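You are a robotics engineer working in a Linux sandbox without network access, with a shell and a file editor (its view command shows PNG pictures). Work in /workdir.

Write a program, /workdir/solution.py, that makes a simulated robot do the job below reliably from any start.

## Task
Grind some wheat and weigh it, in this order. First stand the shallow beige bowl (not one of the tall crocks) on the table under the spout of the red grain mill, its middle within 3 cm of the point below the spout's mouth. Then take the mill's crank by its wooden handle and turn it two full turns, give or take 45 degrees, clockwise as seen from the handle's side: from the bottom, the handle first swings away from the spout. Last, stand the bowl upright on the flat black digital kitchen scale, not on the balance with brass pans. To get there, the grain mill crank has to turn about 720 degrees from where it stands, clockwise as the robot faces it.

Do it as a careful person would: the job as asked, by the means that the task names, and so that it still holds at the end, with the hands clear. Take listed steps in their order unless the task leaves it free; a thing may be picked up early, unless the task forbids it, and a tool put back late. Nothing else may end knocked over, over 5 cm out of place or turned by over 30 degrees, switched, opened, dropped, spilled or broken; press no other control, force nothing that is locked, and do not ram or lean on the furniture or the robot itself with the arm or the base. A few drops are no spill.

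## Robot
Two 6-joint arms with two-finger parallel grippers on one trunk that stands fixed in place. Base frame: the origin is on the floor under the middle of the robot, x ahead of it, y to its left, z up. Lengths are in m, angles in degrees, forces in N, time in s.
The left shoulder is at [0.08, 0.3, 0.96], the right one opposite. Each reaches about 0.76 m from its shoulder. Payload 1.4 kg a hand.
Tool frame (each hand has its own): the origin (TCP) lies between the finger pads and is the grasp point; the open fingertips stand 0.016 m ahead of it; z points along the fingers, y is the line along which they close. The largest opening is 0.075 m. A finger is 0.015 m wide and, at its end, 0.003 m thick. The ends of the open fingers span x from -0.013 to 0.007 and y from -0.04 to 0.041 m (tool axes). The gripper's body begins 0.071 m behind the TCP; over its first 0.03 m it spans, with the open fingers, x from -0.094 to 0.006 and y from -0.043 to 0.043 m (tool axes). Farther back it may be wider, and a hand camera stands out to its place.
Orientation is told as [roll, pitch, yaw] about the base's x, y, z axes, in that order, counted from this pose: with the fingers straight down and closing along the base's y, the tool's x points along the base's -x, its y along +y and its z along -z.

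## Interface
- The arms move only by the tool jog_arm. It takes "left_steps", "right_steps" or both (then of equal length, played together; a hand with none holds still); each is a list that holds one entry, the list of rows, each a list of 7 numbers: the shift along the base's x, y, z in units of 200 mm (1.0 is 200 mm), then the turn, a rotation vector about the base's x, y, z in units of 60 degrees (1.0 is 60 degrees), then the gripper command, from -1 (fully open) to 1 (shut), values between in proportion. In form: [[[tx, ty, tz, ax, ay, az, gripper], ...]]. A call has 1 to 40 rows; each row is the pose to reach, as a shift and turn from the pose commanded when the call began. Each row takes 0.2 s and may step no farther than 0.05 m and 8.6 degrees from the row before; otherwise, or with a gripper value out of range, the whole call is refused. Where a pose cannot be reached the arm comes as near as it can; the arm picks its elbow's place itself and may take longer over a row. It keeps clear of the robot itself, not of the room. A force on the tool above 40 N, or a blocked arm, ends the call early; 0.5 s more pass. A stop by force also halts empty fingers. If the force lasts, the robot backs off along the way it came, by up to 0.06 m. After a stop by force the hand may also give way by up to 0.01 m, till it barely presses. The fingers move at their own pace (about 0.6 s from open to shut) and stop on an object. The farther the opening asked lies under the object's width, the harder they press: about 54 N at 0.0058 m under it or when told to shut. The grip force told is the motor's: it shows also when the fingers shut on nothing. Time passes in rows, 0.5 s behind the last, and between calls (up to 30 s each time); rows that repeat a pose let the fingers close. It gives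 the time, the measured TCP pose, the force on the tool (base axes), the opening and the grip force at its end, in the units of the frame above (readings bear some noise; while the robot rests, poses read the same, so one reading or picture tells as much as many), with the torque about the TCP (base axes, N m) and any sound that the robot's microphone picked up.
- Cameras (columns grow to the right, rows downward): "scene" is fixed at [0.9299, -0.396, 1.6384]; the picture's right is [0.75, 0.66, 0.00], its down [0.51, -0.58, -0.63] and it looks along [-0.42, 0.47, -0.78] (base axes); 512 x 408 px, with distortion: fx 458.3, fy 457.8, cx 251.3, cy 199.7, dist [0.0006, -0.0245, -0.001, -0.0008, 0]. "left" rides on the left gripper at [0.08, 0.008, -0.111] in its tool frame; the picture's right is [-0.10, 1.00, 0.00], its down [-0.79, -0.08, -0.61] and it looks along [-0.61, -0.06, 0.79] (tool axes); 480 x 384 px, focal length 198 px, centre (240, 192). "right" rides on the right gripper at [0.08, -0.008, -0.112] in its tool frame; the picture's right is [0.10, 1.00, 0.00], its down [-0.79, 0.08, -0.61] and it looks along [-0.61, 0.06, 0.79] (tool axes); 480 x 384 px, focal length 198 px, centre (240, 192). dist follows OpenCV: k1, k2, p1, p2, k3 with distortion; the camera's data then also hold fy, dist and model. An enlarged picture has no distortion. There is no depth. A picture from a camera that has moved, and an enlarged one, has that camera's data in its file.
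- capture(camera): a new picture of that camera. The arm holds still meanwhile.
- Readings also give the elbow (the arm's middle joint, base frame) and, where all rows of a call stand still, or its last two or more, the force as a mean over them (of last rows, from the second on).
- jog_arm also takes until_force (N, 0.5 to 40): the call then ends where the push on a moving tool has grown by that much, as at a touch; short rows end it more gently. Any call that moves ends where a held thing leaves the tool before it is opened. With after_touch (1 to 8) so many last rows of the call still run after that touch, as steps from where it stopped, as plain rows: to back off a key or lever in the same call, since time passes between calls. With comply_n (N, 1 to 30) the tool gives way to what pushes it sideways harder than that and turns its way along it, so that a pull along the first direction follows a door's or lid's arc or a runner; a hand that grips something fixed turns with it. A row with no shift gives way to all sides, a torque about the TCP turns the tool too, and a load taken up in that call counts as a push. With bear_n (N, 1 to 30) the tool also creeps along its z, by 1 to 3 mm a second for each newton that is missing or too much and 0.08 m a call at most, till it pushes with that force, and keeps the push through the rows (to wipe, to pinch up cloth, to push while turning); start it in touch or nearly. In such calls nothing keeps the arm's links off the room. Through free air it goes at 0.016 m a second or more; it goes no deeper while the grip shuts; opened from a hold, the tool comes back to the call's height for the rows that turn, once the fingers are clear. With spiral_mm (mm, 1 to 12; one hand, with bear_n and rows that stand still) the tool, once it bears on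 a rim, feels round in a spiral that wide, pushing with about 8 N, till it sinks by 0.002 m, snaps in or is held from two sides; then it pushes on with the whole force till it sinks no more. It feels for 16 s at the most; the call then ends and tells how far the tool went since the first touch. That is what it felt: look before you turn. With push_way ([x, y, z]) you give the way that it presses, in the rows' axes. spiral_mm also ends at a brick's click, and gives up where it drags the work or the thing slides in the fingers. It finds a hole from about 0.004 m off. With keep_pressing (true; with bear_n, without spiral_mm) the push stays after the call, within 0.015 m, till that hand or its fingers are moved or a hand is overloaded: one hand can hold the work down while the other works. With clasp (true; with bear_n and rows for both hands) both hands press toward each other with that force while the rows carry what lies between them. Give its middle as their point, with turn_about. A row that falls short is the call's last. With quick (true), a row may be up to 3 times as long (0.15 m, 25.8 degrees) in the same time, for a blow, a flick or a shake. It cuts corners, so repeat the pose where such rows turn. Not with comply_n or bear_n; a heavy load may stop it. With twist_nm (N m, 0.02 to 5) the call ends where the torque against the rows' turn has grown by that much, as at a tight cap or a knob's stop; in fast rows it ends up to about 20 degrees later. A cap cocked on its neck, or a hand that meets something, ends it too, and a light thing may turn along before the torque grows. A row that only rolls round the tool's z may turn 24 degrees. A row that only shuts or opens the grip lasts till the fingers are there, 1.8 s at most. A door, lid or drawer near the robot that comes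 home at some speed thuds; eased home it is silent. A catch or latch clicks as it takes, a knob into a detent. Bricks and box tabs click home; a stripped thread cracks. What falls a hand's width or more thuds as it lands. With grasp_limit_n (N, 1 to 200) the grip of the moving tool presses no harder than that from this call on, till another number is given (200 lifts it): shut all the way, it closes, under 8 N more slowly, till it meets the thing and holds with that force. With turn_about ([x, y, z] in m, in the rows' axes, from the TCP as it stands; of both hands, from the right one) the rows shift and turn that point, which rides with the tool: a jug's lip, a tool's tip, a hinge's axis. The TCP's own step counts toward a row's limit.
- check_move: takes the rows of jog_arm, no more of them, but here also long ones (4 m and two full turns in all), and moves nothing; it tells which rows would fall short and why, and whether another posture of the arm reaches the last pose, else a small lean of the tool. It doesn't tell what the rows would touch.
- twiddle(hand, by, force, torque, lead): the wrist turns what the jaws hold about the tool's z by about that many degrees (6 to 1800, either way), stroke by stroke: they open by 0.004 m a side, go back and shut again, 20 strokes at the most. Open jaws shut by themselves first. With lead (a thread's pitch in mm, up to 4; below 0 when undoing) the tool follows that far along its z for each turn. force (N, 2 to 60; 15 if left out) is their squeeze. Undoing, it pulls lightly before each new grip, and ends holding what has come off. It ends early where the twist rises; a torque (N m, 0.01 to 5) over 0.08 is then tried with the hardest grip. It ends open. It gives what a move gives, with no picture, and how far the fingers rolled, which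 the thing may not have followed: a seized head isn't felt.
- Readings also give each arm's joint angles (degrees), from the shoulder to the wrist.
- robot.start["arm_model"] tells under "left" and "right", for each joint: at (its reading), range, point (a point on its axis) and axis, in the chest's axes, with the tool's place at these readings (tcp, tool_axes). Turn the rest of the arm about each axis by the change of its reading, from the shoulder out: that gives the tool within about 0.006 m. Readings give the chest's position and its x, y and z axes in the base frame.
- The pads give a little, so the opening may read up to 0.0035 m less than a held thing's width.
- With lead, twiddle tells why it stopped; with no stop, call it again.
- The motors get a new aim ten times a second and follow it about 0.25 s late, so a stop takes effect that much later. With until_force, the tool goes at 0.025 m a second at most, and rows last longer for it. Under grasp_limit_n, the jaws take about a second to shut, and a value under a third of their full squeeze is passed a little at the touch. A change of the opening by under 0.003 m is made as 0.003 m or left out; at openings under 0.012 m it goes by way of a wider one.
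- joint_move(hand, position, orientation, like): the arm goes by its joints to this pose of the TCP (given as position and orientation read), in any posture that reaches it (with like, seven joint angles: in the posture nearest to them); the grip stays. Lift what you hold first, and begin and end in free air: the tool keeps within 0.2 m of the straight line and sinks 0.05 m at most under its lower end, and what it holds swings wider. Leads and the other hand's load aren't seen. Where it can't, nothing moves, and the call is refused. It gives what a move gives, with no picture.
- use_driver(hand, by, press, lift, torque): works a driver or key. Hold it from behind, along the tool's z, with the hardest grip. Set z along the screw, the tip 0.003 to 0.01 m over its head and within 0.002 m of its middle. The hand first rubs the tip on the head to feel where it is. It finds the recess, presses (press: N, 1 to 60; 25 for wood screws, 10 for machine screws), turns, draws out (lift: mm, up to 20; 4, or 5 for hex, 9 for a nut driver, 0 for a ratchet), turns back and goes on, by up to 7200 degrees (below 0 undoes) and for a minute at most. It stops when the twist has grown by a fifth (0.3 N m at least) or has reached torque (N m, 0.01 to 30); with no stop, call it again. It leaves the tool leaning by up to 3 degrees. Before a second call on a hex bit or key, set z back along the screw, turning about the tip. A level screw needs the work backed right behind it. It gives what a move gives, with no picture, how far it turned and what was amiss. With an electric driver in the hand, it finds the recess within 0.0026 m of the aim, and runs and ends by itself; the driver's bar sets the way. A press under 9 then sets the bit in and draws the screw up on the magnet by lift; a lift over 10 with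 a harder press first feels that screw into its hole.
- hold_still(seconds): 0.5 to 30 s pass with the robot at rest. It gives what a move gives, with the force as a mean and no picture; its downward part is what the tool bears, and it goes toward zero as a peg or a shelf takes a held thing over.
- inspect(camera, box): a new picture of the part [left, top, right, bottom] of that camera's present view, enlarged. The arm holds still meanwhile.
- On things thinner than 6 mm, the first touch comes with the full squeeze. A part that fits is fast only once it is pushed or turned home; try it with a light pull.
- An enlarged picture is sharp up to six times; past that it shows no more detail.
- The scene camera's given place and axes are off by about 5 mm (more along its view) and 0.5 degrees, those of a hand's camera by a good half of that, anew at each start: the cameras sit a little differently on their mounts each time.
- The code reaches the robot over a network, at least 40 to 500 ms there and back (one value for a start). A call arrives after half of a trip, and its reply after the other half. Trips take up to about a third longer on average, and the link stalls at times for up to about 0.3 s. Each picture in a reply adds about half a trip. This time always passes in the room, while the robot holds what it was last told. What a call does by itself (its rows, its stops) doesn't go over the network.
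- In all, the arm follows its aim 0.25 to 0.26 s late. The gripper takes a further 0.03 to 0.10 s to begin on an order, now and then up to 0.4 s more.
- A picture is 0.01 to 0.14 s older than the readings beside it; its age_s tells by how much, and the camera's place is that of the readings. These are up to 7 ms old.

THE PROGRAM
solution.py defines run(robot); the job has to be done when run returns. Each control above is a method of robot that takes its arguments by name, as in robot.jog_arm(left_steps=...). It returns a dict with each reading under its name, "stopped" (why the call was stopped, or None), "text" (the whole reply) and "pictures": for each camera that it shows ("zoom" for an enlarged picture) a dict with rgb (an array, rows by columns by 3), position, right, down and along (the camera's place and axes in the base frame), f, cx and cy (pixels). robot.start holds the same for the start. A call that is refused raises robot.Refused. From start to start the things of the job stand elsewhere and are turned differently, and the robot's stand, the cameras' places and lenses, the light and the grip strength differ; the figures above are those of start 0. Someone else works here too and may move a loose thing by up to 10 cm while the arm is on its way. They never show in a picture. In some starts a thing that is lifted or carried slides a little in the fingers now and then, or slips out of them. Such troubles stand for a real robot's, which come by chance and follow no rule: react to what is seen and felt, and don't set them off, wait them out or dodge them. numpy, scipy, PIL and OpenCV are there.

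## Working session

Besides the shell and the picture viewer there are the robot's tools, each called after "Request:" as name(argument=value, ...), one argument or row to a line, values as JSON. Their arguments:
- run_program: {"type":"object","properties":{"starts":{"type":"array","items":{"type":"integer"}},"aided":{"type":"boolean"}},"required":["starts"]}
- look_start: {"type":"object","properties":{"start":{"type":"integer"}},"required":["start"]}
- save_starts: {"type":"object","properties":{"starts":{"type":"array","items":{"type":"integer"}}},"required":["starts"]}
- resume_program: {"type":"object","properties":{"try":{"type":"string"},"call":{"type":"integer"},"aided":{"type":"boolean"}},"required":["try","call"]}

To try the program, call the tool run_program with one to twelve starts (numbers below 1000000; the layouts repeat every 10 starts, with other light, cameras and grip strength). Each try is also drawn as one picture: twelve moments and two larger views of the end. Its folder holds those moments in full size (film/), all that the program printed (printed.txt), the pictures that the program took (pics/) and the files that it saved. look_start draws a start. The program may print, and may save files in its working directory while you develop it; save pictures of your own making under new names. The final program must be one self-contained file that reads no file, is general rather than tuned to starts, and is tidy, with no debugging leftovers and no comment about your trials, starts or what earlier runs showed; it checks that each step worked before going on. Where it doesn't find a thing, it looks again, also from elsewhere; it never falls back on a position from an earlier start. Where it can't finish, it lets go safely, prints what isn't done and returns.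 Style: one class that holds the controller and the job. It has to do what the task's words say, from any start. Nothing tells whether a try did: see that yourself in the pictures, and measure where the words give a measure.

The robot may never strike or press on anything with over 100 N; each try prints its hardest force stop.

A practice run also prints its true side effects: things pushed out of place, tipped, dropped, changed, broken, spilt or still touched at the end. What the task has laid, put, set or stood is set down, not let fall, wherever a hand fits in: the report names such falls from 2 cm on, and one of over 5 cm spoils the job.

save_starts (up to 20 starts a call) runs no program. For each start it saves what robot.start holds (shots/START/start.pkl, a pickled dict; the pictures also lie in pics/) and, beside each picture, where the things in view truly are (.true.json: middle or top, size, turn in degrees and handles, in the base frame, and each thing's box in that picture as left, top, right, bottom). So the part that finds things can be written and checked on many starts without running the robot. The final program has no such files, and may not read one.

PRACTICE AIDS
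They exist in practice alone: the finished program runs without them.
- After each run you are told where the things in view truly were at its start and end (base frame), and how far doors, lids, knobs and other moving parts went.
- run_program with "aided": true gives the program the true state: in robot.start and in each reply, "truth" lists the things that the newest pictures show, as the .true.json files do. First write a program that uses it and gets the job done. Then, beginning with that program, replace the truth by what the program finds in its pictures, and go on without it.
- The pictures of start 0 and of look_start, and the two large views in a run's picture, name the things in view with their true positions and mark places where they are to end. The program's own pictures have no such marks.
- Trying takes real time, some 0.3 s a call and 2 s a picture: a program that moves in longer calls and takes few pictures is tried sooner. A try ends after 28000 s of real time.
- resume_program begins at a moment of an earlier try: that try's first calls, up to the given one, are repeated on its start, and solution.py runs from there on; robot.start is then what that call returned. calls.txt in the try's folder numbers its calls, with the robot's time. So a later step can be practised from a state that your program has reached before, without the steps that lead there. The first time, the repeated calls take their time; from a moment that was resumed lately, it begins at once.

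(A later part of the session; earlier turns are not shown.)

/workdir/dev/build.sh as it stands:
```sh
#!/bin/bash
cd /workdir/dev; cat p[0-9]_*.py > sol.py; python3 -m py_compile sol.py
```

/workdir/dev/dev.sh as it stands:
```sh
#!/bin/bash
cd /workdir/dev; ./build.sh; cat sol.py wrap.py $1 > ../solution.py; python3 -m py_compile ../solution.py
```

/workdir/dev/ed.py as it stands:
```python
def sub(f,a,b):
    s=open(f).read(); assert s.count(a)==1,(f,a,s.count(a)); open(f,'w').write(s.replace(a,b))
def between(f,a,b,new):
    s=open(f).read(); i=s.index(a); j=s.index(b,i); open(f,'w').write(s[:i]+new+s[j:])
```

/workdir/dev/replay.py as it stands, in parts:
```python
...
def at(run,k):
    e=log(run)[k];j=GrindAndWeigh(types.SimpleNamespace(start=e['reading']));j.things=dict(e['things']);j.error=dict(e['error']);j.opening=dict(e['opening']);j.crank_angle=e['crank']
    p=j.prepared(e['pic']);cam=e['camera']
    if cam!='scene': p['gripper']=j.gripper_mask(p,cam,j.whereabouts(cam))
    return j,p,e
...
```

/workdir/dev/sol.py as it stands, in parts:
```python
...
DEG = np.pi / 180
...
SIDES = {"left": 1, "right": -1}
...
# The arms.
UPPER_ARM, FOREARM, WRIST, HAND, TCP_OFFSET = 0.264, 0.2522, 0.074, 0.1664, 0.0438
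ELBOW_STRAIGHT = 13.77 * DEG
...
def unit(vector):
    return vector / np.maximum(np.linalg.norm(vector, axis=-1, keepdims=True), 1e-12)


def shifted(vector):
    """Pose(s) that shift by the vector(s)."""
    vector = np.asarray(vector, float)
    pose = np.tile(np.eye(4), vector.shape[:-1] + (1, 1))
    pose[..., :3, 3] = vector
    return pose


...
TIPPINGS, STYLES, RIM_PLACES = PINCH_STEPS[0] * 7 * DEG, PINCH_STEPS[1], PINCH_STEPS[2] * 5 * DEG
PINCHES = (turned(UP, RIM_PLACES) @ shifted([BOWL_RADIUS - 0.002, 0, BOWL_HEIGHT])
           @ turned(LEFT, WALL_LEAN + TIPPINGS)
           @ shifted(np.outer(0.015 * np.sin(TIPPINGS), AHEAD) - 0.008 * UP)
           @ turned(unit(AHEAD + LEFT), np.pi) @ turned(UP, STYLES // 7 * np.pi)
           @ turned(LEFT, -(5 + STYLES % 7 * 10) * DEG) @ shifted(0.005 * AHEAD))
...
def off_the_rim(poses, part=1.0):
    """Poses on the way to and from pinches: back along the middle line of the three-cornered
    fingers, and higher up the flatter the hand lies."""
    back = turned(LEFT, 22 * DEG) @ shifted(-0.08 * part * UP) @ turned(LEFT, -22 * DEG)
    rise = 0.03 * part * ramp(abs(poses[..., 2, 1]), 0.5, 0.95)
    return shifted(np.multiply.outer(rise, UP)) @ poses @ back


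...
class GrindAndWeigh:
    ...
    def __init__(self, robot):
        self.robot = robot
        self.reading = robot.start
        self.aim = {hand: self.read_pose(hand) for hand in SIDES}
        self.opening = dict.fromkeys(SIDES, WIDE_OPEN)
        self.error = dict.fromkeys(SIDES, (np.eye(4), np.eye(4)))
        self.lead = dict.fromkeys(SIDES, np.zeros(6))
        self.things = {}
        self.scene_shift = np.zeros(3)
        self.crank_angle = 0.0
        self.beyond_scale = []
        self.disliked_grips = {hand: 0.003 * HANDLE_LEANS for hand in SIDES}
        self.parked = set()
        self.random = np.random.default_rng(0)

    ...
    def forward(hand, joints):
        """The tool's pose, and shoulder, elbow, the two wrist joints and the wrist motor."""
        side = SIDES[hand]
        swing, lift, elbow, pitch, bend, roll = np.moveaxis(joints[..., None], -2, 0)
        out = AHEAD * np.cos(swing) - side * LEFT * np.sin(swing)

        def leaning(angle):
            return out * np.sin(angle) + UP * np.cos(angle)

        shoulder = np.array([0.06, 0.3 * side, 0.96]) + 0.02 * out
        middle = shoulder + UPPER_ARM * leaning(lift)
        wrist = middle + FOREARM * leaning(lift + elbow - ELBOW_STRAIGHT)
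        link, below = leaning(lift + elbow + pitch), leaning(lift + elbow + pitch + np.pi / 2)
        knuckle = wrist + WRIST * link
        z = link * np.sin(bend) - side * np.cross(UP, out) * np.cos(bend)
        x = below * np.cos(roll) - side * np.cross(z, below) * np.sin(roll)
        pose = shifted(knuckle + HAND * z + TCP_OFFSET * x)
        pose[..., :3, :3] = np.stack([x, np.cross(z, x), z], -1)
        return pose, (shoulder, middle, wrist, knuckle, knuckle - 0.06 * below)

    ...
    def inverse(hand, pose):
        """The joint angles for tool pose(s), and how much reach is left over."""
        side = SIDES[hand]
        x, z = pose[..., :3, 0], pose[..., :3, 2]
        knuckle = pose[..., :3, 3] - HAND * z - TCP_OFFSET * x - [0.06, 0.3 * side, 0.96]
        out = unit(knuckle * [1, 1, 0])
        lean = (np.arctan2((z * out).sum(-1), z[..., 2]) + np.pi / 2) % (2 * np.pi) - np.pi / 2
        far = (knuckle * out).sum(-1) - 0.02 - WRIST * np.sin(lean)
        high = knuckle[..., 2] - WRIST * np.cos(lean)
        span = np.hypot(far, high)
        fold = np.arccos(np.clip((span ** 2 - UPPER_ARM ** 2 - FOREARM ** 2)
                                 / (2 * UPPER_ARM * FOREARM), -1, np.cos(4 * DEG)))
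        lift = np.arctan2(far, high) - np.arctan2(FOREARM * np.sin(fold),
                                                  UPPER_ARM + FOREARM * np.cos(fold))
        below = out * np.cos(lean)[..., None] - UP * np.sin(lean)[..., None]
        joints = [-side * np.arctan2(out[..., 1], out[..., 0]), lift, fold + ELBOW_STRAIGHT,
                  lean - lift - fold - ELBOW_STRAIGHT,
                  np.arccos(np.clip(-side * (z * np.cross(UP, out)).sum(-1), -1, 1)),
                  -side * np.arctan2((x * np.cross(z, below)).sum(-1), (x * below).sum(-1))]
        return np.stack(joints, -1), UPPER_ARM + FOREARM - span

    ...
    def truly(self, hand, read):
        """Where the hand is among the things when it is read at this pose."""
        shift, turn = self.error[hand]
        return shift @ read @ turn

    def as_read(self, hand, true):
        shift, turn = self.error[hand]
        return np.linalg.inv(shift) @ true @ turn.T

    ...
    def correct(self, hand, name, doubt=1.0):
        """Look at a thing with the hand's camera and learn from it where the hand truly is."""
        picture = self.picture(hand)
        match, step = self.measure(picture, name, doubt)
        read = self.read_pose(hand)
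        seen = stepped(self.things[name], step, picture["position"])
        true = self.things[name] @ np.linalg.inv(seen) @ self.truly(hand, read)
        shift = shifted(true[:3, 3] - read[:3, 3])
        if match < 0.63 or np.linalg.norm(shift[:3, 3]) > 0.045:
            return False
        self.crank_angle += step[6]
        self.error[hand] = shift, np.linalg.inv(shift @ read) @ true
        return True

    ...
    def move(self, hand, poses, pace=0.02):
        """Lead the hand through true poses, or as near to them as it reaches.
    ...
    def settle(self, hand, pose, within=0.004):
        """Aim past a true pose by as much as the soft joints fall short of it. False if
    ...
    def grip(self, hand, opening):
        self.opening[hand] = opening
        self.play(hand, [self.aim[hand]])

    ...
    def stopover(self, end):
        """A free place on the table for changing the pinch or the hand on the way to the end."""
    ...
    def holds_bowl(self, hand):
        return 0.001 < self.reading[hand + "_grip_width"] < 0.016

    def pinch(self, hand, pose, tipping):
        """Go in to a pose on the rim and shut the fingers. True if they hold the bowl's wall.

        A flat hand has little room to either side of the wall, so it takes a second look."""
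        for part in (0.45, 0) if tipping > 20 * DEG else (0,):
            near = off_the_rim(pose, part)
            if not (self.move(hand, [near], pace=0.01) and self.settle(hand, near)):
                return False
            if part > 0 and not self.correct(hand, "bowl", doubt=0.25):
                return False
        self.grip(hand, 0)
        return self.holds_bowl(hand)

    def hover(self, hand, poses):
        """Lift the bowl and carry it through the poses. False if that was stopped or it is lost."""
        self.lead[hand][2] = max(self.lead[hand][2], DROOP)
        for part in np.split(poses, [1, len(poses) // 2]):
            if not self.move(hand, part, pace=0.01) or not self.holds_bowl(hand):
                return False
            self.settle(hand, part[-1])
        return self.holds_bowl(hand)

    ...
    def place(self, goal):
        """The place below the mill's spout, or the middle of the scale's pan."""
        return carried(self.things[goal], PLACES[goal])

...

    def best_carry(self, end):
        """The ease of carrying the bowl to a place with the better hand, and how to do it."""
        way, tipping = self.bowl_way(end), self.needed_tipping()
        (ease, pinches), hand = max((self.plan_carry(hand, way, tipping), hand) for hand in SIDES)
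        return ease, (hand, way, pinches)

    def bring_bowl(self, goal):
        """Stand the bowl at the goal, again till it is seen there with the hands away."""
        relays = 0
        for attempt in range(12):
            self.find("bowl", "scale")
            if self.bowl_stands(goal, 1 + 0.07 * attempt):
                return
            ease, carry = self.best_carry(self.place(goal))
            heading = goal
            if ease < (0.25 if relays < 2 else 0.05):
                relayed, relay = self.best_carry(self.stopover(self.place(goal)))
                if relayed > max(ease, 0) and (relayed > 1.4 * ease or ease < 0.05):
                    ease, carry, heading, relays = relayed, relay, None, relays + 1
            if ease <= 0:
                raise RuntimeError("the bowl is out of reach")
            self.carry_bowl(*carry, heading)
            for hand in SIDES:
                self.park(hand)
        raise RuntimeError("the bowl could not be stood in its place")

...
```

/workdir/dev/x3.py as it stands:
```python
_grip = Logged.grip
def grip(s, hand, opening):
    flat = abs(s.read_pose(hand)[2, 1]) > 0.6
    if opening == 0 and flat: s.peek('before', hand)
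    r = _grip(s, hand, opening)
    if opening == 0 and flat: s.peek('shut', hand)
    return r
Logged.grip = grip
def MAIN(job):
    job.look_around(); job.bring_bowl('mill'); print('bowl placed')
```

```bash
cd /workdir/runs; for s in 104 4 14 44; do echo "== $s"; grep -E 'locate bowl|plan_carry right|pinch |correct|PEEK|carry_bowl|hover' 025_start$s/log.txt | cut -c1-170 | head -16; done; echo == 64; cut -c1-200 025_start64/log.txt
```

```text
== 104
locate bowl any [ 0.91  -0.309  0.84 ] tilt 0 match 0.96
  locate bowl near [ 0.91  -0.309  0.84 ] tilt 0 match 0.94
  plan_carry right ease 0.00 tip [63. 49. 28. 14.] style 11 places 205..225 (call 3, t 0.0)
  plan_carry right ease 0.01 tip [63. 49. 28. 14.] style 10 places 195..210 (call 3, t 0.0)
  > carry_bowl right
    locate bowl near [ 0.91  -0.309  0.84 ] tilt 0 match 0.95
    correct True shift [ 15.   -0.2 -10.4] turn [ 2.5 -0.3 -5.8] crank 0.0 (call 13, t 42.4)
      correct True shift [ 14.4  -3.1 -10.4] turn [ 2.4 -0.6 -5.9] crank 0.0 (call 18, t 48.3)
PEEK before [0.904, -0.306, 0.871] tilt 0 P[ 0.831 -0.319  0.898] off[ 0 -2  8  0 -1  0] F[-14   0   3] w0.0499 f0.0 call 20
PEEK shut [0.896, -0.304, 0.909] tilt 57 P[ 0.828 -0.32   0.88 ] off[ -2  -2 -11   0   2   0] F[-8 -1  2] w0.0034 f54.7 call 22
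    pinch right True P[ 0.828 -0.32   0.88 ] off[ -2  -2 -11   0   2   0] F[-8 -1  2] w0.0034 f54.7 (call 22, t 52.2)
    hover right True P[ 0.597 -0.199  0.941] off[-12  -3 -13  -1   4   1] F[ 1 -2 -1] w0.0034 f54.6 (call 32, t 71.5)
  locate bowl near [ 0.663 -0.175  0.84 ] tilt 0 match 0.96
  plan_carry right ease 0.79 tip [0. 0. 0. 0.] style 10 places 250..230 (call 41, t 99.6)
  > carry_bowl right mill
    locate bowl near [ 0.663 -0.175  0.84 ] tilt 0 match 0.95
== 4
locate bowl any [ 0.903 -0.301  0.84 ] tilt 0 match 0.95
  locate bowl near [ 0.903 -0.301  0.84 ] tilt 0 match 0.96
  plan_carry right ease 0.02 tip [63. 49. 35. 21.] style 10 places 190..230 (call 3, t 0.0)
  plan_carry right ease 0.03 tip [63. 49. 28. 14.] style 2 places 170..170 (call 3, t 0.0)
  > carry_bowl right
    locate bowl near [ 0.903 -0.301  0.84 ] tilt 0 match 0.95
    correct True shift [ 5.7  8.4 -2.5] turn [-2.5  0.1 -4.7] crank 0.0 (call 13, t 41.9)
      correct True shift [ 4.5  8.5 -2.9] turn [-2.6  0.  -4.9] crank 0.0 (call 18, t 46.7)
PEEK before [0.904, -0.306, 0.871] tilt 0 P[ 0.834 -0.302  0.89 ] off[ 1  2 10  0 -1  0] F[-15   0   4] w0.0499 f0.1 call 20
PEEK shut [0.897, -0.3, 0.901] tilt 56 P[ 0.831 -0.302  0.865] off[ -3   2 -16   1   4   0] F[ 6  0 -1] w0.006 f54.7 call 22
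    pinch right True P[ 0.831 -0.302  0.865] off[ -3   2 -16   1   4   0] F[ 6  0 -1] w0.006 f54.7 (call 22, t 49.9)
    hover right True P[ 0.592 -0.17   0.938] off[-13  -3 -12  -1   4   0] F[7 2 1] w0.0057 f55.2 (call 31, t 66.7)
  locate bowl near [ 0.667 -0.171  0.84 ] tilt 0 match 0.97
  plan_carry right ease 0.90 tip [0. 0. 0. 0.] style 12 places 250..245 (call 40, t 93.2)
  > carry_bowl right mill
    locate bowl near [ 0.667 -0.171  0.84 ] tilt 0 match 0.97
== 14
locate bowl any [ 0.905 -0.317  0.84 ] tilt 0 match 0.97
  locate bowl near [ 0.905 -0.317  0.84 ] tilt 0 match 0.97
  plan_carry right ease 0.02 tip [63. 49. 35. 21.] style 10 places 195..230 (call 3, t 0.0)
  plan_carry right ease 0.03 tip [63. 49. 35. 14.] style 2 places 170..170 (call 3, t 0.0)
  > carry_bowl right
    locate bowl near [ 0.905 -0.317  0.84 ] tilt 0 match 0.97
    correct True shift [ 6.6 -7.3 -0.3] turn [-2.8  2.  -4. ] crank 0.0 (call 13, t 41.8)
      correct True shift [ 6.6 -8.5 -1.8] turn [-2.5  2.1 -4.2] crank 0.0 (call 17, t 46.1)
PEEK before [0.904, -0.306, 0.871] tilt 0 P[ 0.834 -0.301  0.889] off[ 2  2 10  0 -1  0] F[-17   0   5] w0.0502 f0.1 call 19
PEEK shut [0.904, -0.304, 0.902] tilt 56 P[ 0.831 -0.302  0.867] off[ -2   1 -13   0   2   0] F[4 0 1] w0.0046 f55.2 call 21
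    pinch right True P[ 0.831 -0.302  0.867] off[ -2   1 -13   0   2   0] F[4 0 1] w0.0046 f55.2 (call 21, t 49.9)
    hover right True P[ 0.592 -0.162  0.936] off[-12  -2 -17  -1   4   0] F[-8 -3 -4] w0.0033 f55.0 (call 28, t 65.0)
  locate bowl near [ 0.678 -0.174  0.84 ] tilt 0 match 0.95
  plan_carry right ease 0.96 tip [0. 0. 0. 0.] style 12 places 220..220 (call 37, t 90.8)
  > carry_bowl right mill
    locate bowl near [ 0.678 -0.174  0.84 ] tilt 0 match 0.96
== 44
locate bowl any [ 0.9   -0.308  0.84 ] tilt 0 match 0.94
  locate bowl near [ 0.9   -0.308  0.84 ] tilt 0 match 0.94
  plan_carry right ease 0.03 tip [56. 49. 28. 21.] style 10 places 195..230 (call 3, t 0.0)
  plan_carry right ease 0.05 tip [63. 49. 28. 14.] style 7 places 175..180 (call 3, t 0.0)
  > carry_bowl right
    locate bowl near [ 0.9   -0.308  0.84 ] tilt 0 match 0.94
    correct True shift [-0.6  4.4 -9.6] turn [ 2.9 -0.2 -5.1] crank 0.0 (call 13, t 43.0)
      correct True shift [ -0.6   0.5 -10.9] turn [ 2.8 -0.6 -5.1] crank 0.0 (call 17, t 47.7)
PEEK before [0.904, -0.306, 0.871] tilt 0 P[ 0.834 -0.299  0.896] off[-1 -1  5  0 -1  0] F[-17   0   4] w0.0498 f0.1 call 19
PEEK shut [0.893, -0.311, 0.909] tilt 57 P[ 0.831 -0.299  0.879] off[ -3  -1 -12   0   3   0] F[-10   1   2] w0.0048 f54.9 call 21
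    pinch right True P[ 0.831 -0.299  0.879] off[ -3  -1 -12   0   3   0] F[-10   1   2] w0.0048 f54.9 (call 21, t 51.3)
    hover right True P[ 0.594 -0.166  0.943] off[-12  -2 -16  -1   4   0] F[7 1 1] w0.0034 f54.7 (call 29, t 68.3)
  locate bowl near [ 0.656 -0.175  0.84 ] tilt 0 match 0.98
  plan_carry right ease 0.94 tip [0. 0. 0. 0.] style 11 places 250..250 (call 38, t 96.6)
  > carry_bowl right mill
    locate bowl near [ 0.656 -0.175  0.84 ] tilt 0 match 0.97
== 64
[pic 0 call 1 scene] bowl [0.904, -0.306, 0.871] tilt 0 crank -0.0
locate mill any [0.699 0.033 1.04 ] tilt 0 match 0.86
[pic 1 call 2 scene] bowl [0.904, -0.306, 0.871] tilt 0 crank -0.0
locate bowl any [ 0.918 -0.308  0.84 ] tilt 0 match 0.99
locate scale any [ 0.563 -0.356  0.84 ] tilt 0 match 0.99
> bring_bowl mill
  [pic 2 call 3 scene] bowl [0.904, -0.306, 0.871] tilt 0 crank -0.0
  locate bowl near [ 0.918 -0.308  0.84 ] tilt 0 match 0.99
  locate scale near [ 0.563 -0.356  0.84 ] tilt 0 match 0.99
  plan_carry left ease -1.00 tip [63. 63. 63. 42.] style 11 places 170..190 (call 3, t 0.0)
  plan_carry right ease -0.02 tip [63. 56. 35. 21.] style 10 places 195..230 (call 3, t 0.0)
  stopover [ 0.676 -0.172  0.84 ] (call 3, t 0.0)
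  plan_carry left ease -1.00 tip [63. 63. 63. 42.] style 4 places 120..95 (call 3, t 0.0)
  plan_carry right ease -0.01 tip [63. 49. 35. 21.] style 2 places 170..165 (call 3, t 0.0)
Traceback (most recent call last):
  File "solution.py", line 1297, in run
    try: MAIN(job)
         ~~~~^^^^^
  File "solution.py", line 1313, in MAIN
    job.look_around(); job.bring_bowl('mill'); print('bowl placed')
                       ~~~~~~~~~~~~~~^^^^^^^^
  File "solution.py", line 1279, in g
    try: r = f(s, *a, **k)
             ~^^^^^^^^^^^^
  File "solution.py", line 1093, in bring_bowl
    raise RuntimeError("the bowl is out of reach")
RuntimeError: the bowl is out of reach
```

```bash
cd /workdir/dev; export OMP_NUM_THREADS=1; python3 - <<'E'
from ed import *
between('p5_job.py','        for part in (0.45, 0) if tipping','    def hover(self','''        for part in (0.45, 0) if tipping > 20 * DEG else (0,):
            joints, slack = self.inverse(hand, self.as_read(hand, off_the_rim(pose, part)))
            near = self.truly(hand, self.forward(hand, joints)[0])
            if slack < -0.02 or not self.move(hand, [near], 0.01) or not self.settle(hand, near):
                return False
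            if part > 0 and not self.correct(hand, "bowl", doubt=0.25):
                return False
        self.grip(hand, 0)
        return self.holds_bowl(hand)

''')
sub('p5_job.py','''    def best_carry(self, end):''','''    def doubt_distance(self):
        """The scene camera may put the bowl a little beyond reach when it is not. Suppose so
        until the nearer hand's own camera has had a look."""
        bowl = self.things["bowl"]
        slack, hand = max((self.inverse(hand, bowl @ PINCHES)[1].max(), hand) for hand in SIDES)
        if -0.035 < slack < 0 and hand not in self.looked:
            toward = unit((bowl[:3, 3] - SHOULDER_JOINT * [1, SIDES[hand], 1]) * [1, 1, 0])
            self.error[hand] = shifted(-slack * toward), np.eye(4)

    def best_carry(self, end):''')
sub('p5_job.py','''            ease, carry = self.best_carry(self.place(goal))
''','''            self.doubt_distance()
            ease, carry = self.best_carry(self.place(goal))
''')
sub('p3_see.py','''        self.crank_angle += step[6]
''','''        self.looked.add(hand)
        self.crank_angle += step[6]
''')
sub('p2_arm.py','''        self.parked = set()
''','''        self.parked, self.looked = set(), set()
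''')
sub('p1_head.py','''UPPER_ARM, FOREARM''','''SHOULDER_JOINT = np.array([0.06, 0.3, 0.96])
UPPER_ARM, FOREARM''')
sub('p2_arm.py','np.array([0.06, 0.3 * side, 0.96]) + 0.02 * out','SHOULDER_JOINT * [1, side, 1] + 0.02 * out')
sub('p2_arm.py','TCP_OFFSET * x - [0.06, 0.3 * side, 0.96]','TCP_OFFSET * x - SHOULDER_JOINT * [1, side, 1]')
E
./build.sh; awk 'length>100' sol.py; cat > t37.py <<'E'
from replay import *
j,p,e=at('018_start104',2);j.things.update(e['found'])
for dx in (0,.007,.014,.03,.04):
    j.things['bowl'][:3,3]=[.904+dx,-.306,.84];out=[];j.error=dict.fromkeys(SIDES,(np.eye(4),np.eye(4)));j.doubt_distance()
    for end in (j.place('mill'),j.stopover(j.place('mill'))):
        e,(h,way,p)=j.best_carry(end);k=p[0]
        out.append('%.3f tip %.0f style %d slack %.1f'%(e,TIPPINGS[k]/DEG,STYLES[k],j.inverse(h,j.as_read(h,way[0]@PINCHES[k]))[1]*1e3))
    print(dx,j.error['right'][0][:3,3],out)
E
python3 t37.py; ./dev.sh x3.py
```

```text
Traceback (most recent call last):
  File "<stdin>", line 31, in <module>
  File "/workdir/dev/ed.py", line 2, in sub
    s=open(f).read(); assert s.count(a)==1,(f,a,s.count(a)); open(f,'w').write(s.replace(a,b))
                             ^^^^^^^^^^^^^
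AssertionError: ('p2_arm.py', '        self.parked = set()\n', 0)
Traceback (most recent call last):
  File "/workdir/dev/t37.py", line 4, in <module>
    j.things['bowl'][:3,3]=[.904+dx,-.306,.84];out=[];j.error=dict.fromkeys(SIDES,(np.eye(4),np.eye(4)));j.doubt_distance()
                                                                                                         ~~~~~~~~~~~~~~~~^^
  File "/workdir/dev/sol.py", line 1080, in doubt_distance
    if -0.035 < slack < 0 and hand not in self.looked:
                                          ^^^^^^^^^^^
AttributeError: 'GrindAndWeigh' object has no attribute 'looked'
```

```bash
cd /workdir/dev; export OMP_NUM_THREADS=1; python3 - <<'E'
from ed import *
sub('p1_head.py','''        self.parked = set()
''','''        self.parked, self.looked = set(), set()
''')
sub('p1_head.py','''UPPER_ARM, FOREARM''','''SHOULDER_JOINT = np.array([0.06, 0.3, 0.96])
UPPER_ARM, FOREARM''')
sub('p2_arm.py','np.array([0.06, 0.3 * side, 0.96]) + 0.02 * out','SHOULDER_JOINT * [1, side, 1] + 0.02 * out')
sub('p2_arm.py','TCP_OFFSET * x - [0.06, 0.3 * side, 0.96]','TCP_OFFSET * x - SHOULDER_JOINT * [1, side, 1]')
E
./build.sh; awk 'length>100' sol.py; python3 t37.py; ./dev.sh x3.py
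```

```text
0 [ 0.001 -0.    -0.   ] ['0.014 tip 56 style 11 slack -9.9', '0.033 tip 63 style 2 slack -0.8']
0.007 [ 0.008 -0.    -0.   ] ['0.022 tip 63 style 10 slack -4.5', '0.034 tip 63 style 9 slack -1.3']
0.014 [ 0.015 -0.    -0.   ] ['0.022 tip 63 style 10 slack -4.5', '0.022 tip 63 style 10 slack -4.5']
0.03 [ 0.031 -0.    -0.   ] ['0.022 tip 63 style 10 slack -4.5', '0.034 tip 63 style 9 slack -1.4']
0.04 [0. 0. 0.] ['-0.160 tip 63 style 10 slack -43.8', '-0.180 tip 63 style 11 slack -47.4']
```

Request:
run_program(
  starts=[64,74,24],
  aided=true,
)

```text
start 64: the program ran to its end; ended at 186 s after 70 calls; force stops 1, the hardest at 40 N; side effects: none; picture: runs/026_start64/film.png
truly, at the start (base frame, m): flour bowl middle [0.904, -0.306, 0.871], turned -161.0 degrees; grain mill catching spot top [0.704, -0.159, 0.84], turned -135.0 degrees; grain mill crank middle [0.66, 0.061, 0.952], turned to -0.0 degrees (shut 0.0, open 360.0); kitchen scale pan top [0.543, -0.337, 0.858], turned 45.0 degrees; kitchen scale middle [0.556, -0.349, 0.849], turned 45.0 degrees; kitchen scale tare button middle [0.655, -0.371, 0.859], slid to -0.0 (shut 0.0, open 0.002)
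truly, at the end (base frame, m): flour bowl middle [0.702, -0.16, 0.871], turned -111.0 degrees; grain mill crank middle [0.66, 0.061, 0.952], turned to -0.0 degrees (shut 0.0, open 360.0); kitchen scale pan top [0.543, -0.337, 0.858], turned 45.0 degrees; right balance tray middle [0.223, -0.796, 0.958], turned to 0.0 degrees (shut -12.0, open 12.0); balance beam middle [0.311, -0.707, 0.921], turned to -0.0 degrees (shut -9.0, open 9.0); half kilo weight middle [0.028, -0.792, 0.87], turned -135.0 degrees; left balance tray middle [0.399, -0.619, 0.958], turned to 0.0 degrees (shut -12.0, open 12.0); kitchen balance middle [0.311, -0.707, 0.92], turned -135.0 degrees; two hundred gram weight middle [-0.018, -0.838, 0.862], turned -135.0 degrees; two hundred gram weight middle [-0.057, -0.877, 0.862], turned -135.0 degrees
truly, parts that move: grain mill crank turns from 0 (shut) to 360 (open) degrees: -0 at the start, -0 to -0 on the way, -0 at the end; kitchen scale tare button slides from 0 (shut) to 2 (open) mm: -0 at the start, -0 to -0 on the way, -0 at the end; utensil drawer slides from 0 (shut) to 319 (open) mm: 0 at the start, 0 to 0 on the way, 0 at the end; left balance tray turns from -12 (shut) to 12 (open) degrees: 0 at the start, 0 to 0 on the way, 0 at the end; balance beam turns from -9 (shut) to 9 (open) degrees: -0 at the start, -0 to -0 on the way, -0 at the end; right balance tray turns from -12 (shut) to 12 (open) degrees: 0 at the start, 0 to 0 on the way, 0 at the end
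> carry:2 !!:1  NO:2
bowl placed

start 74: the program ran to its end; ended at 134 s after 50 calls; force stops 0; side effects: none; picture: runs/026_start74/film.png
truly, at the start (base frame, m): flour bowl middle [0.904, -0.306, 0.871], turned -161.0 degrees; grain mill catching spot top [0.704, -0.159, 0.84], turned -135.0 degrees; grain mill crank middle [0.66, 0.061, 0.952], turned to -0.0 degrees (shut 0.0, open 360.0); kitchen scale pan top [0.543, -0.337, 0.858], turned 45.0 degrees; kitchen scale middle [0.556, -0.349, 0.849], turned 45.0 degrees; kitchen scale tare button middle [0.655, -0.371, 0.859], slid to -0.0 (shut 0.0, open 0.002); left balance tray middle [0.399, -0.619, 0.958], turned to 0.0 degrees (shut -12.0, open 12.0); utensil drawer middle [0.596, -0.375, 0.712], slid to 0.0 (shut 0.0, open 0.319)
truly, at the end (base frame, m): flour bowl middle [0.703, -0.169, 0.871], turned -128.0 degrees; grain mill catching spot top [0.704, -0.159, 0.84], turned -135.0 degrees; grain mill crank middle [0.66, 0.061, 0.952], turned to -0.0 degrees (shut 0.0, open 360.0); kitchen scale pan top [0.543, -0.337, 0.858], turned 45.0 degrees; right balance tray middle [0.223, -0.796, 0.958], turned to 0.0 degrees (shut -12.0, open 12.0); balance beam middle [0.311, -0.707, 0.921], turned to -0.0 degrees (shut -9.0, open 9.0); half kilo weight middle [0.028, -0.792, 0.87], turned -135.0 degrees; left balance tray middle [0.399, -0.619, 0.958], turned to 0.0 degrees (shut -12.0, open 12.0); kitchen balance middle [0.311, -0.707, 0.92], turned -135.0 degrees; two hundred gram weight middle [-0.018, -0.838, 0.862], turned -135.0 degrees; two hundred gram weight middle [-0.057, -0.877, 0.862], turned -135.0 degrees
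truly, parts that move: grain mill crank turns from 0 (shut) to 360 (open) degrees: -0 at the start, -0 to -0 on the way, -0 at the end; kitchen scale tare button slides from 0 (shut) to 2 (open) mm: -0 at the start, -0 to -0 on the way, -0 at the end; left balance tray turns from -12 (shut) to 12 (open) degrees: 0 at the start, 0 to 0 on the way, 0 at the end; utensil drawer slides from 0 (shut) to 319 (open) mm: 0 at the start, 0 to 0 on the way, 0 at the end; balance beam turns from -9 (shut) to 9 (open) degrees: -0 at the start, -0 to -0 on the way, -0 at the end; tool drawer slides from 0 (shut) to 319 (open) mm: 0 at the start, 0 to 0 on the way, 0 at the end; coffee mill crank turns from 0 (shut) to 360 (open) degrees: 0 at the start, 0 to 0 on the way, 0 at the end; right balance tray turns from -12 (shut) to 12 (open) degrees: 0 at the start, 0 to 0 on the way, 0 at the end
> carry:2  NO:1
bowl placed

start 24: the program ran to its end; ended at 231 s after 101 calls; force stops 0; side effects: none; picture: runs/026_start24/film.png
truly, at the start (base frame, m): flour bowl middle [0.904, -0.306, 0.871], turned -161.0 degrees; grain mill catching spot top [0.704, -0.159, 0.84], turned -135.0 degrees; grain mill crank middle [0.66, 0.061, 0.952], turned to -0.0 degrees (shut 0.0, open 360.0); kitchen scale pan top [0.543, -0.337, 0.858], turned 45.0 degrees; kitchen scale middle [0.556, -0.349, 0.849], turned 45.0 degrees; kitchen scale tare button middle [0.655, -0.371, 0.859], slid to -0.0 (shut 0.0, open 0.002)
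truly, at the end (base frame, m): flour bowl middle [0.7, -0.167, 0.871], turned -163.0 degrees; grain mill catching spot top [0.704, -0.159, 0.84], turned -135.0 degrees; grain mill crank middle [0.66, 0.061, 0.952], turned to -0.0 degrees (shut 0.0, open 360.0); kitchen scale pan top [0.543, -0.337, 0.858], turned 45.0 degrees; right balance tray middle [0.223, -0.796, 0.958], turned to 0.0 degrees (shut -12.0, open 12.0); balance beam middle [0.311, -0.707, 0.921], turned to -0.0 degrees (shut -9.0, open 9.0); half kilo weight middle [0.028, -0.792, 0.87], turned -135.0 degrees; left balance tray middle [0.399, -0.619, 0.958], turned to 0.0 degrees (shut -12.0, open 12.0); kitchen balance middle [0.311, -0.707, 0.92], turned -135.0 degrees; two hundred gram weight middle [-0.018, -0.838, 0.862], turned -135.0 degrees; two hundred gram weight middle [-0.057, -0.877, 0.862], turned -135.0 degrees
truly, parts that move: grain mill crank turns from 0 (shut) to 360 (open) degrees: -0 at the start, -0 to -0 on the way, -0 at the end; kitchen scale tare button slides from 0 (shut) to 2 (open) mm: -0 at the start, -0 to -0 on the way, -0 at the end; utensil drawer slides from 0 (shut) to 319 (open) mm: 0 at the start, 0 to 0 on the way, 0 at the end; left balance tray turns from -12 (shut) to 12 (open) degrees: 0 at the start, 0 to 0 on the way, 0 at the end; right balance tray turns from -12 (shut) to 12 (open) degrees: 0 at the start, 0 to 0 on the way, 0 at the end; balance beam turns from -9 (shut) to 9 (open) degrees: -0 at the start, -0 to -0 on the way, -0 at the end
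> carry:3  NO:1
bowl placed
```

```bash
cd /workdir/runs; echo == 64; sed -n 7,62p 026_start64/log.txt | cut -c1-175; for s in 74 24; do echo "== $s"; grep -E 'locate bowl|plan_carry right|pinch |correct|PEEK|carry_bowl|hover' 026_start$s/log.txt | cut -c1-150 | head -34; done
```

```text
== 64
  [pic 2 call 3 scene] bowl [0.904, -0.306, 0.871] tilt 0 crank -0.0
  locate bowl near [ 0.918 -0.308  0.84 ] tilt 0 match 0.99
  locate scale near [ 0.563 -0.356  0.84 ] tilt 0 match 0.99
  plan_carry left ease -1.00 tip [63. 63. 63. 42.] style 11 places 170..190 (call 3, t 0.0)
  plan_carry right ease 0.02 tip [63. 49. 28. 21.] style 10 places 190..230 (call 3, t 0.0)
  stopover [ 0.704 -0.201  0.84 ] (call 3, t 0.0)
  plan_carry left ease -1.00 tip [63. 63. 63. 42.] style 4 places 120..95 (call 3, t 0.0)
  plan_carry right ease 0.02 tip [63. 49. 28. 14.] style 10 places 190..215 (call 3, t 0.0)
  > carry_bowl right mill
      park left None P[0.082 0.529 1.098] off[ 2  0  0 -1  0  0] F[0 2 2] w0.0749 f0.0 (call 7, t 29.9)
      grip right None P[ 0.281 -0.178  1.006] off[0 0 0 0 0 0] F[0 0 0] w0.0502 f0.0 (call 8, t 31.1)
    go right True P[ 0.762 -0.314  0.932] off[ 2 -3  0  0  0  0] F[2 0 1] w0.0502 f0.0 (call 11, t 45.6)
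    [pic 3 call 12 scene] bowl [0.904, -0.306, 0.871] tilt 0 crank -0.0
    locate bowl near [ 0.918 -0.308  0.84 ] tilt 0 match 0.97
      [pic 4 call 13 right] bowl [0.904, -0.306, 0.871] tilt 0 crank -0.0
      measure bowl 0.87 [-3.2 -0.6 14.7  4.5 -4.4 -0.3  0. ]
    correct True shift [ 18.   -0.3 -10.7] turn [ 2.1 -0.4 -6. ] crank 0.0 (call 13, t 45.6)
      move right True P[ 0.752 -0.31   0.942] off[ -1  -4 -14   0   2  -1] F[ 6  0 -3] w0.0502 f0.0 M[-5  1  0  4 -2  0] (call 14, t 48.2)
      move right True P[ 0.756 -0.312  0.948] off[-2 -1  2  0  0  0] F[-4  0  0] w0.0502 f0.0 M[-1 -1  6  1 -1  0] (call 15, t 49.2)
      move right True P[ 0.757 -0.309  0.948] off[-2 -1  6  0 -1  0] F[-7 -1  2] w0.0502 f0.0 M[ 0  2  5  0 -1  0] (call 16, t 50.2)
    settle True miss [-0.1  1.7  5.3  0.2 -0.9  0.2] (call 16, t 50.2)
      move right True P[ 0.8   -0.311  0.924] off[-1  1  8  0 -1  0] F[-14   0   3] w0.0502 f0.1 M[ 0  2  7  0 -1  0] (call 17, t 52.3)
        move right True P[ 0.801 -0.312  0.919] off[ 0  2  9  0 -1  0] F[1 1 0] w0.0502 f0.0 M[1 1 2 0 0 0] (call 18, t 53.5)
      settle True miss [0.9 0.8 2.1 0.  0.  0. ] (call 18, t 53.5)
        [pic 5 call 19 right] bowl [0.904, -0.306, 0.871] tilt 0 crank -0.0
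        measure bowl 0.87 [ 0.6 -2.2  0.4  0.1 -0.1 -0.2  0. ]
      correct True shift [ 17.8   2.1 -11. ] turn [ 2.1 -0.2 -6.2] crank 0.0 (call 19, t 53.5)
      move right True P[ 0.838 -0.318  0.918] off[ 2  0 28  0 -3  0] F[-5  0  3] w0.0498 f0.0 M[ 2 -1 21  0 -2  0] (call 20, t 55.8)
        move right True P[ 0.836 -0.316  0.892] off[ 4  0 25  0 -3  0] F[1 2 0] w0.0498 f0.0 M[ 0  1 -4  0  0  0] (call 21, t 57.0)
        move right True P[ 0.836 -0.318  0.893] off[ 1  1  5  0 -1  0] F[0 1 1] w0.0498 f0.1 M[ 0 -1 -4  0  1  0] (call 22, t 58.1)
      settle True miss [ 0.1 -0.7 -3.9 -0.1  0.8  0.1] (call 22, t 58.1)
PEEK before [0.904, -0.306, 0.871] tilt 0 P[ 0.836 -0.318  0.893] off[ 1  1  5  0 -1  0] F[0 1 1] w0.0498 f0.1 call 23
   !! call 24 stopped in row 1 (right hand): the force on the tool passed its limit at 40 N (the readings are from after the stop); the commanded pose is now the measured one 
      grip right None P[ 0.833 -0.318  0.875] off[0 0 0 0 0 0] F[0 0 1] w0.0036 f54.7 (call 24, t 59.9)
PEEK shut [0.896, -0.305, 0.906] tilt 55 P[ 0.833 -0.318  0.875] off[0 0 0 0 0 0] F[0 0 1] w0.0036 f54.7 call 25
    pinch right True P[ 0.833 -0.318  0.875] off[0 0 0 0 0 0] F[0 0 1] w0.0036 f54.7 (call 25, t 59.9)
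      move right True P[ 0.83  -0.318  0.879] off[ -6  -1 -48  -1   6   0] F[ 5  0 -2] w0.0036 f54.9 M[ -6  -1 -18   0   5   0] (call 26, t 62.3)
        move right True P[ 0.833 -0.317  0.883] off[ -5   0 -50  -1   8   0] F[-10   0   1] w0.0036 f55.1 M[ -3   1 -14   0   3   0] (call 27, t 63.6)
        move right True P[ 0.834 -0.319  0.885] off[ -5   0 -59  -1   8   0] F[10  0 -6] w0.0036 f55.1 M[ -2  -1 -12   0   1   0] (call 28, t 64.6)
        move right True P[ 0.835 -0.317  0.891] off[ -4  -2 -60  -1   9   0] F[-2  0 -2] w0.0036 f54.8 M[ 0  0 -6  0  2  0] (call 29, t 65.6)
      settle True miss [-0.5  0.4 -5.7 -0.2  1.5  0.1] (call 29, t 65.6)
      move right True P[ 0.733 -0.276  0.92 ] off[-16  -3 -47  -1   7   0] F[-5  0 -4] w0.0033 f55.0 M[-8 -3  7  0  0  0] (call 30, t 70.4)
        move right True P[ 0.738 -0.273  0.923] off[-17  -5 -38  -2   7   0] F[-5  0 -2] w0.0033 f55.2 M[-3  0 11  0 -1  0] (call 31, t 71.4)
        move right True P[ 0.74  -0.274  0.911] off[-18  -3 -42  -1   7   0] F[-11   0  -3] w0.0033 f55.0 M[-1 -1 -1  0  0  0] (call 32, t 72.4)
      settle True miss [-0.9 -1.1 -1.3  0.2  0.1 -0.1] (call 32, t 72.4)
      move right True P[ 0.654 -0.217  0.963] off[-13  -5 -19  -1   4   0] F[-12  -2  -7] w0.0033 f55.1 M[ 3 -1 21  0 -3  0] (call 33, t 77.8)
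        move right True P[ 0.65  -0.217  0.94 ] off[-13  -6 -25  -1   4   0] F[ 0  0 -3] w0.0033 f54.8 M[ 0 -1 -1  0  0  0] (call 34, t 78.8)
      settle True miss [ 0.3 -0.8 -1.2  0.1  0.2  0. ] (call 34, t 78.8)
    hover right True P[ 0.65  -0.217  0.94 ] off[-13  -6 -25  -1   4   0] F[ 0  0 -3] w0.0033 f54.8 (call 34, t 78.8)
      relax right None P[ 0.654 -0.223  0.918] off[ 0 -2  1  0 -1  0] F[9 1 5] w0.003 f55.0 (call 36, t 83.2)
    set_down right None P[ 0.654 -0.223  0.918] off[ 0 -2  1  0 -1  0] F[9 1 5] w0.003 f55.0 (call 36, t 83.2)
    [pic 6 call 37 scene] bowl [0.698, -0.165, 0.871] tilt 0 crank -0.0
    locate bowl near NO
    grip right None P[ 0.653 -0.223  0.916] off[-1 -2 -2  0  0  0] F[3 1 1] w0.0498 f0.0 (call 38, t 85.0)
    move right True P[ 0.625 -0.228  0.984] off[  2  -2 -13   0   1   0] F[6 2 0] w0.0498 f0.1 M[ 1 -1 -6  0  0  0] (call 39, t 87.6)
  park right None P[ 0.072 -0.448  1.021] off[ 0 -3  1 -1  0  0] F[0 0 1] w0.0498 f0.1 (call 43, t 110.1)
== 74
locate bowl any [ 0.897 -0.302  0.84 ] tilt 0 match 1.00
  locate bowl near [ 0.897 -0.302  0.84 ] tilt 0 match 1.00
  plan_carry right ease 0.04 tip [56. 49. 28. 21.] style 10 places 195..230 (call 3, t 0.0)
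  plan_carry right ease 0.04 tip [56. 49. 28. 14.] style 3 places 165..165 (call 3, t 0.0)
  > carry_bowl right mill
    locate bowl near NO
    locate bowl any [ 0.875 -0.251  0.84 ] tilt 0 match 1.00
  locate bowl near [ 0.875 -0.251  0.84 ] tilt 0 match 1.00
  plan_carry right ease 0.22 tip [49. 42. 28. 14.] style 10 places 200..230 (call 16, t 59.9)
  plan_carry right ease 0.21 tip [49. 42. 28. 14.] style 11 places 210..230 (call 16, t 59.9)
  > carry_bowl right mill
    locate bowl near [ 0.875 -0.251  0.84 ] tilt 0 match 1.00
    correct True shift [ -6.    6.6 -11.4] turn [ 2.5 -0.9 -5.5] crank 0.0 (call 22, t 84.8)
      correct True shift [ -6.1   6.4 -12.2] turn [ 2.4 -0.9 -5.4] crank 0.0 (call 26, t 88.9)
PEEK before [0.882, -0.255, 0.871] tilt 0 P[ 0.817 -0.276  0.901] off[ 1 -1  9  0 -1  0] F[-13  -1   2] w0.05 f0.0 call 28
PEEK shut [0.879, -0.255, 0.891] tilt 43 P[ 0.811 -0.276  0.876] off[ -6   0 -16  -1   3   0] F[-8 -1  1] w0.0059 f55.5 call 30
    pinch right True P[ 0.811 -0.276  0.876] off[ -6   0 -16  -1   3   0] F[-8 -1  1] w0.0059 f55.5 (call 30, t 92.3)
    hover right True P[ 0.658 -0.218  0.945] off[-14  -7 -21  -2   5   0] F[-9 -2 -5] w0.0059 f55.3 (call 40, t 107.1)
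    locate bowl near [ 0.697 -0.159  0.84 ] tilt 0 match 0.98
  locate bowl near [ 0.697 -0.165  0.84 ] tilt 0 match 0.91
== 24
locate bowl any [ 0.902 -0.306  0.84 ] tilt 0 match 0.96
  locate bowl near [ 0.902 -0.306  0.84 ] tilt 0 match 0.96
  plan_carry right ease 0.02 tip [63. 49. 35. 21.] style 10 places 190..230 (call 3, t 0.0)
  plan_carry right ease 0.03 tip [63. 49. 28. 14.] style 2 places 175..170 (call 3, t 0.0)
  > carry_bowl right
    locate bowl near [ 0.902 -0.306  0.84 ] tilt 0 match 0.98
    correct True shift [ 3.6  9.7 -9.7] turn [-2.7 -0.1 -4.4] crank 0.0 (call 13, t 41.5)
      correct True shift [ 3.2  6.1 -9.6] turn [-2.8  0.2 -4.4] crank 0.0 (call 18, t 46.3)
PEEK before [0.91, -0.305, 0.871] tilt 0 P[ 0.834 -0.313  0.898] off[ 0 -2  2  0  0  0] F[ 3  0 -2] w0.0502 f0.0 call 21
PEEK shut [0.903, -0.31, 0.893] tilt 53 P[ 0.828 -0.312  0.863] off[ -6  -1 -33   1   6   0] F[-15   1   2] w0.0036 f54.6 call 23
    pinch right True P[ 0.828 -0.312  0.863] off[ -6  -1 -33   1   6   0] F[-15   1   2] w0.0036 f54.6 (call 23, t 50.4)
    hover right True P[ 0.593 -0.174  0.942] off[-11  -4 -11  -1   4   0] F[-7 -2 -4] w0.0036 f55.0 (call 30, t 65.7)
  locate bowl near [ 0.665 -0.18   0.84 ] tilt 0 match 0.96
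  plan_carry right ease 0.88 tip [0. 0. 0. 0.] style 12 places 250..245 (call 39, t 91.7)
  > carry_bowl right mill
    locate bowl near [ 0.665 -0.18   0.84 ] tilt 0 match 0.95
    correct True shift [ 3.2 -0.2 -3.3] turn [ 0.3  1.8 -6.5] crank 0.0 (call 45, t 109.7)
    pinch right True P[ 0.64  -0.241  0.896] off[ 2  3  9  1 -1  0] F[-4 -1  1] w0.0076 f54.9 (call 49, t 115.6)
    hover right True P[ 0.67  -0.227  0.933] off[-16  -4 -28  -2   6   1] F[ 0  1 -3] w0.0073 f55.3 (call 54, t 125.0)
    locate bowl near NO
  locate bowl near [ 0.691 -0.172  0.84 ] tilt 0 match 0.97
  plan_carry right ease 0.96 tip [0. 0. 0. 0.] style 12 places 220..220 (call 64, t 150.5)
  > carry_bowl right mill
    locate bowl near [ 0.691 -0.172  0.84 ] tilt 0 match 0.97
    correct True shift [ 1.8 -1.7 -1.5] turn [ 0.3  0.4 -7.1] crank 0.0 (call 70, t 170.9)
    pinch right True P[ 0.637 -0.212  0.894] off[ 4  1  9  1 -2  0] F[-4 -2  1] w0.0069 f54.7 (call 76, t 178.2)
    hover right True P[ 0.649 -0.205  0.931] off[-12  -2 -22  -1   5   2] F[-7 -3 -4] w0.0069 f54.7 (call 81, t 188.0)
    locate bowl near [ 0.696 -0.162  0.84 ] tilt 0 match 0.95
    plan_carry right ease 0.96 tip [0. 0. 0. 0.] style 12 places 220..220 (call 84, t 191.8)
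    hover right True P[ 0.658 -0.208  0.945] off[-12   1 -21  -1   5   1] F[-8 -3 -4] w0.0069 f54.5 (call 91, t 203.2)
    locate bowl near [ 0.704 -0.163  0.84 ] tilt 0 match 0.95
  locate bowl near [ 0.699 -0.168  0.84 ] tilt 0 match 0.97
```

```bash
cd /workdir/dev; export OMP_NUM_THREADS=1; ./build.sh; mkdir -p bak5; cp p?_*.py sol.py bak5/; cp sol.py ../solution.py; grep -n -B8 -A14 'def off_the_rim' sol.py; python3 fakerobot.py 'range(10)' 2>&1 | grep -c 'wheat is ground'
```

```text
205-TIPPING_EASE = np.where(TIPPINGS > 0, 0.9 - TIPPINGS / (140 * DEG), 1)
206-# The bowl is round, so the hand may swivel it as it goes: which pinches may follow on which.
207-PINCH_CHANGES = np.array([(-righting, 0, swivel)
208-                          for righting in (0, 1) for swivel in (0, 1, -1, 2, -2)])
209-NEXT_PINCHES = np.ravel_multi_index(PINCH_STEPS[:, None] + PINCH_CHANGES.T[..., None], PINCH_GRID,
210-                                    mode=("clip", "clip", "wrap"))
211-
212-
213:def off_the_rim(poses, part=1.0):
214-    """Poses on the way to and from pinches: back along the middle line of the three-cornered
215-    fingers, and higher up the flatter the hand lies."""
216-    back = turned(LEFT, 22 * DEG) @ shifted(-0.08 * part * UP) @ turned(LEFT, -22 * DEG)
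217-    rise = 0.03 * part * ramp(abs(poses[..., 2, 1]), 0.5, 0.95)
218-    return shifted(np.multiply.outer(rise, UP)) @ poses @ back
219-
220-
221-# Grips of the crank's handle from its free end, with the crank at the bottom.
222-HANDLE_IN_HAND = np.array([-0.012, 0, -0.01])
223-HANDLE_GRIPS = np.array([shifted(HANDLE) @ turned(AHEAD, roll * DEG)
224-                         @ turned(LEFT, (90 + lean) * DEG) @ shifted(-HANDLE_IN_HAND)
225-                         for roll in range(0, 360, 10) for lean in range(-20, 41, 10)])
226-HANDLE_LEANS = abs(np.arcsin(HANDLE_GRIPS[:, 0, 0]) / DEG + 20)
227-BACKED_OFF = shifted(-0.07 * UP)
10
```

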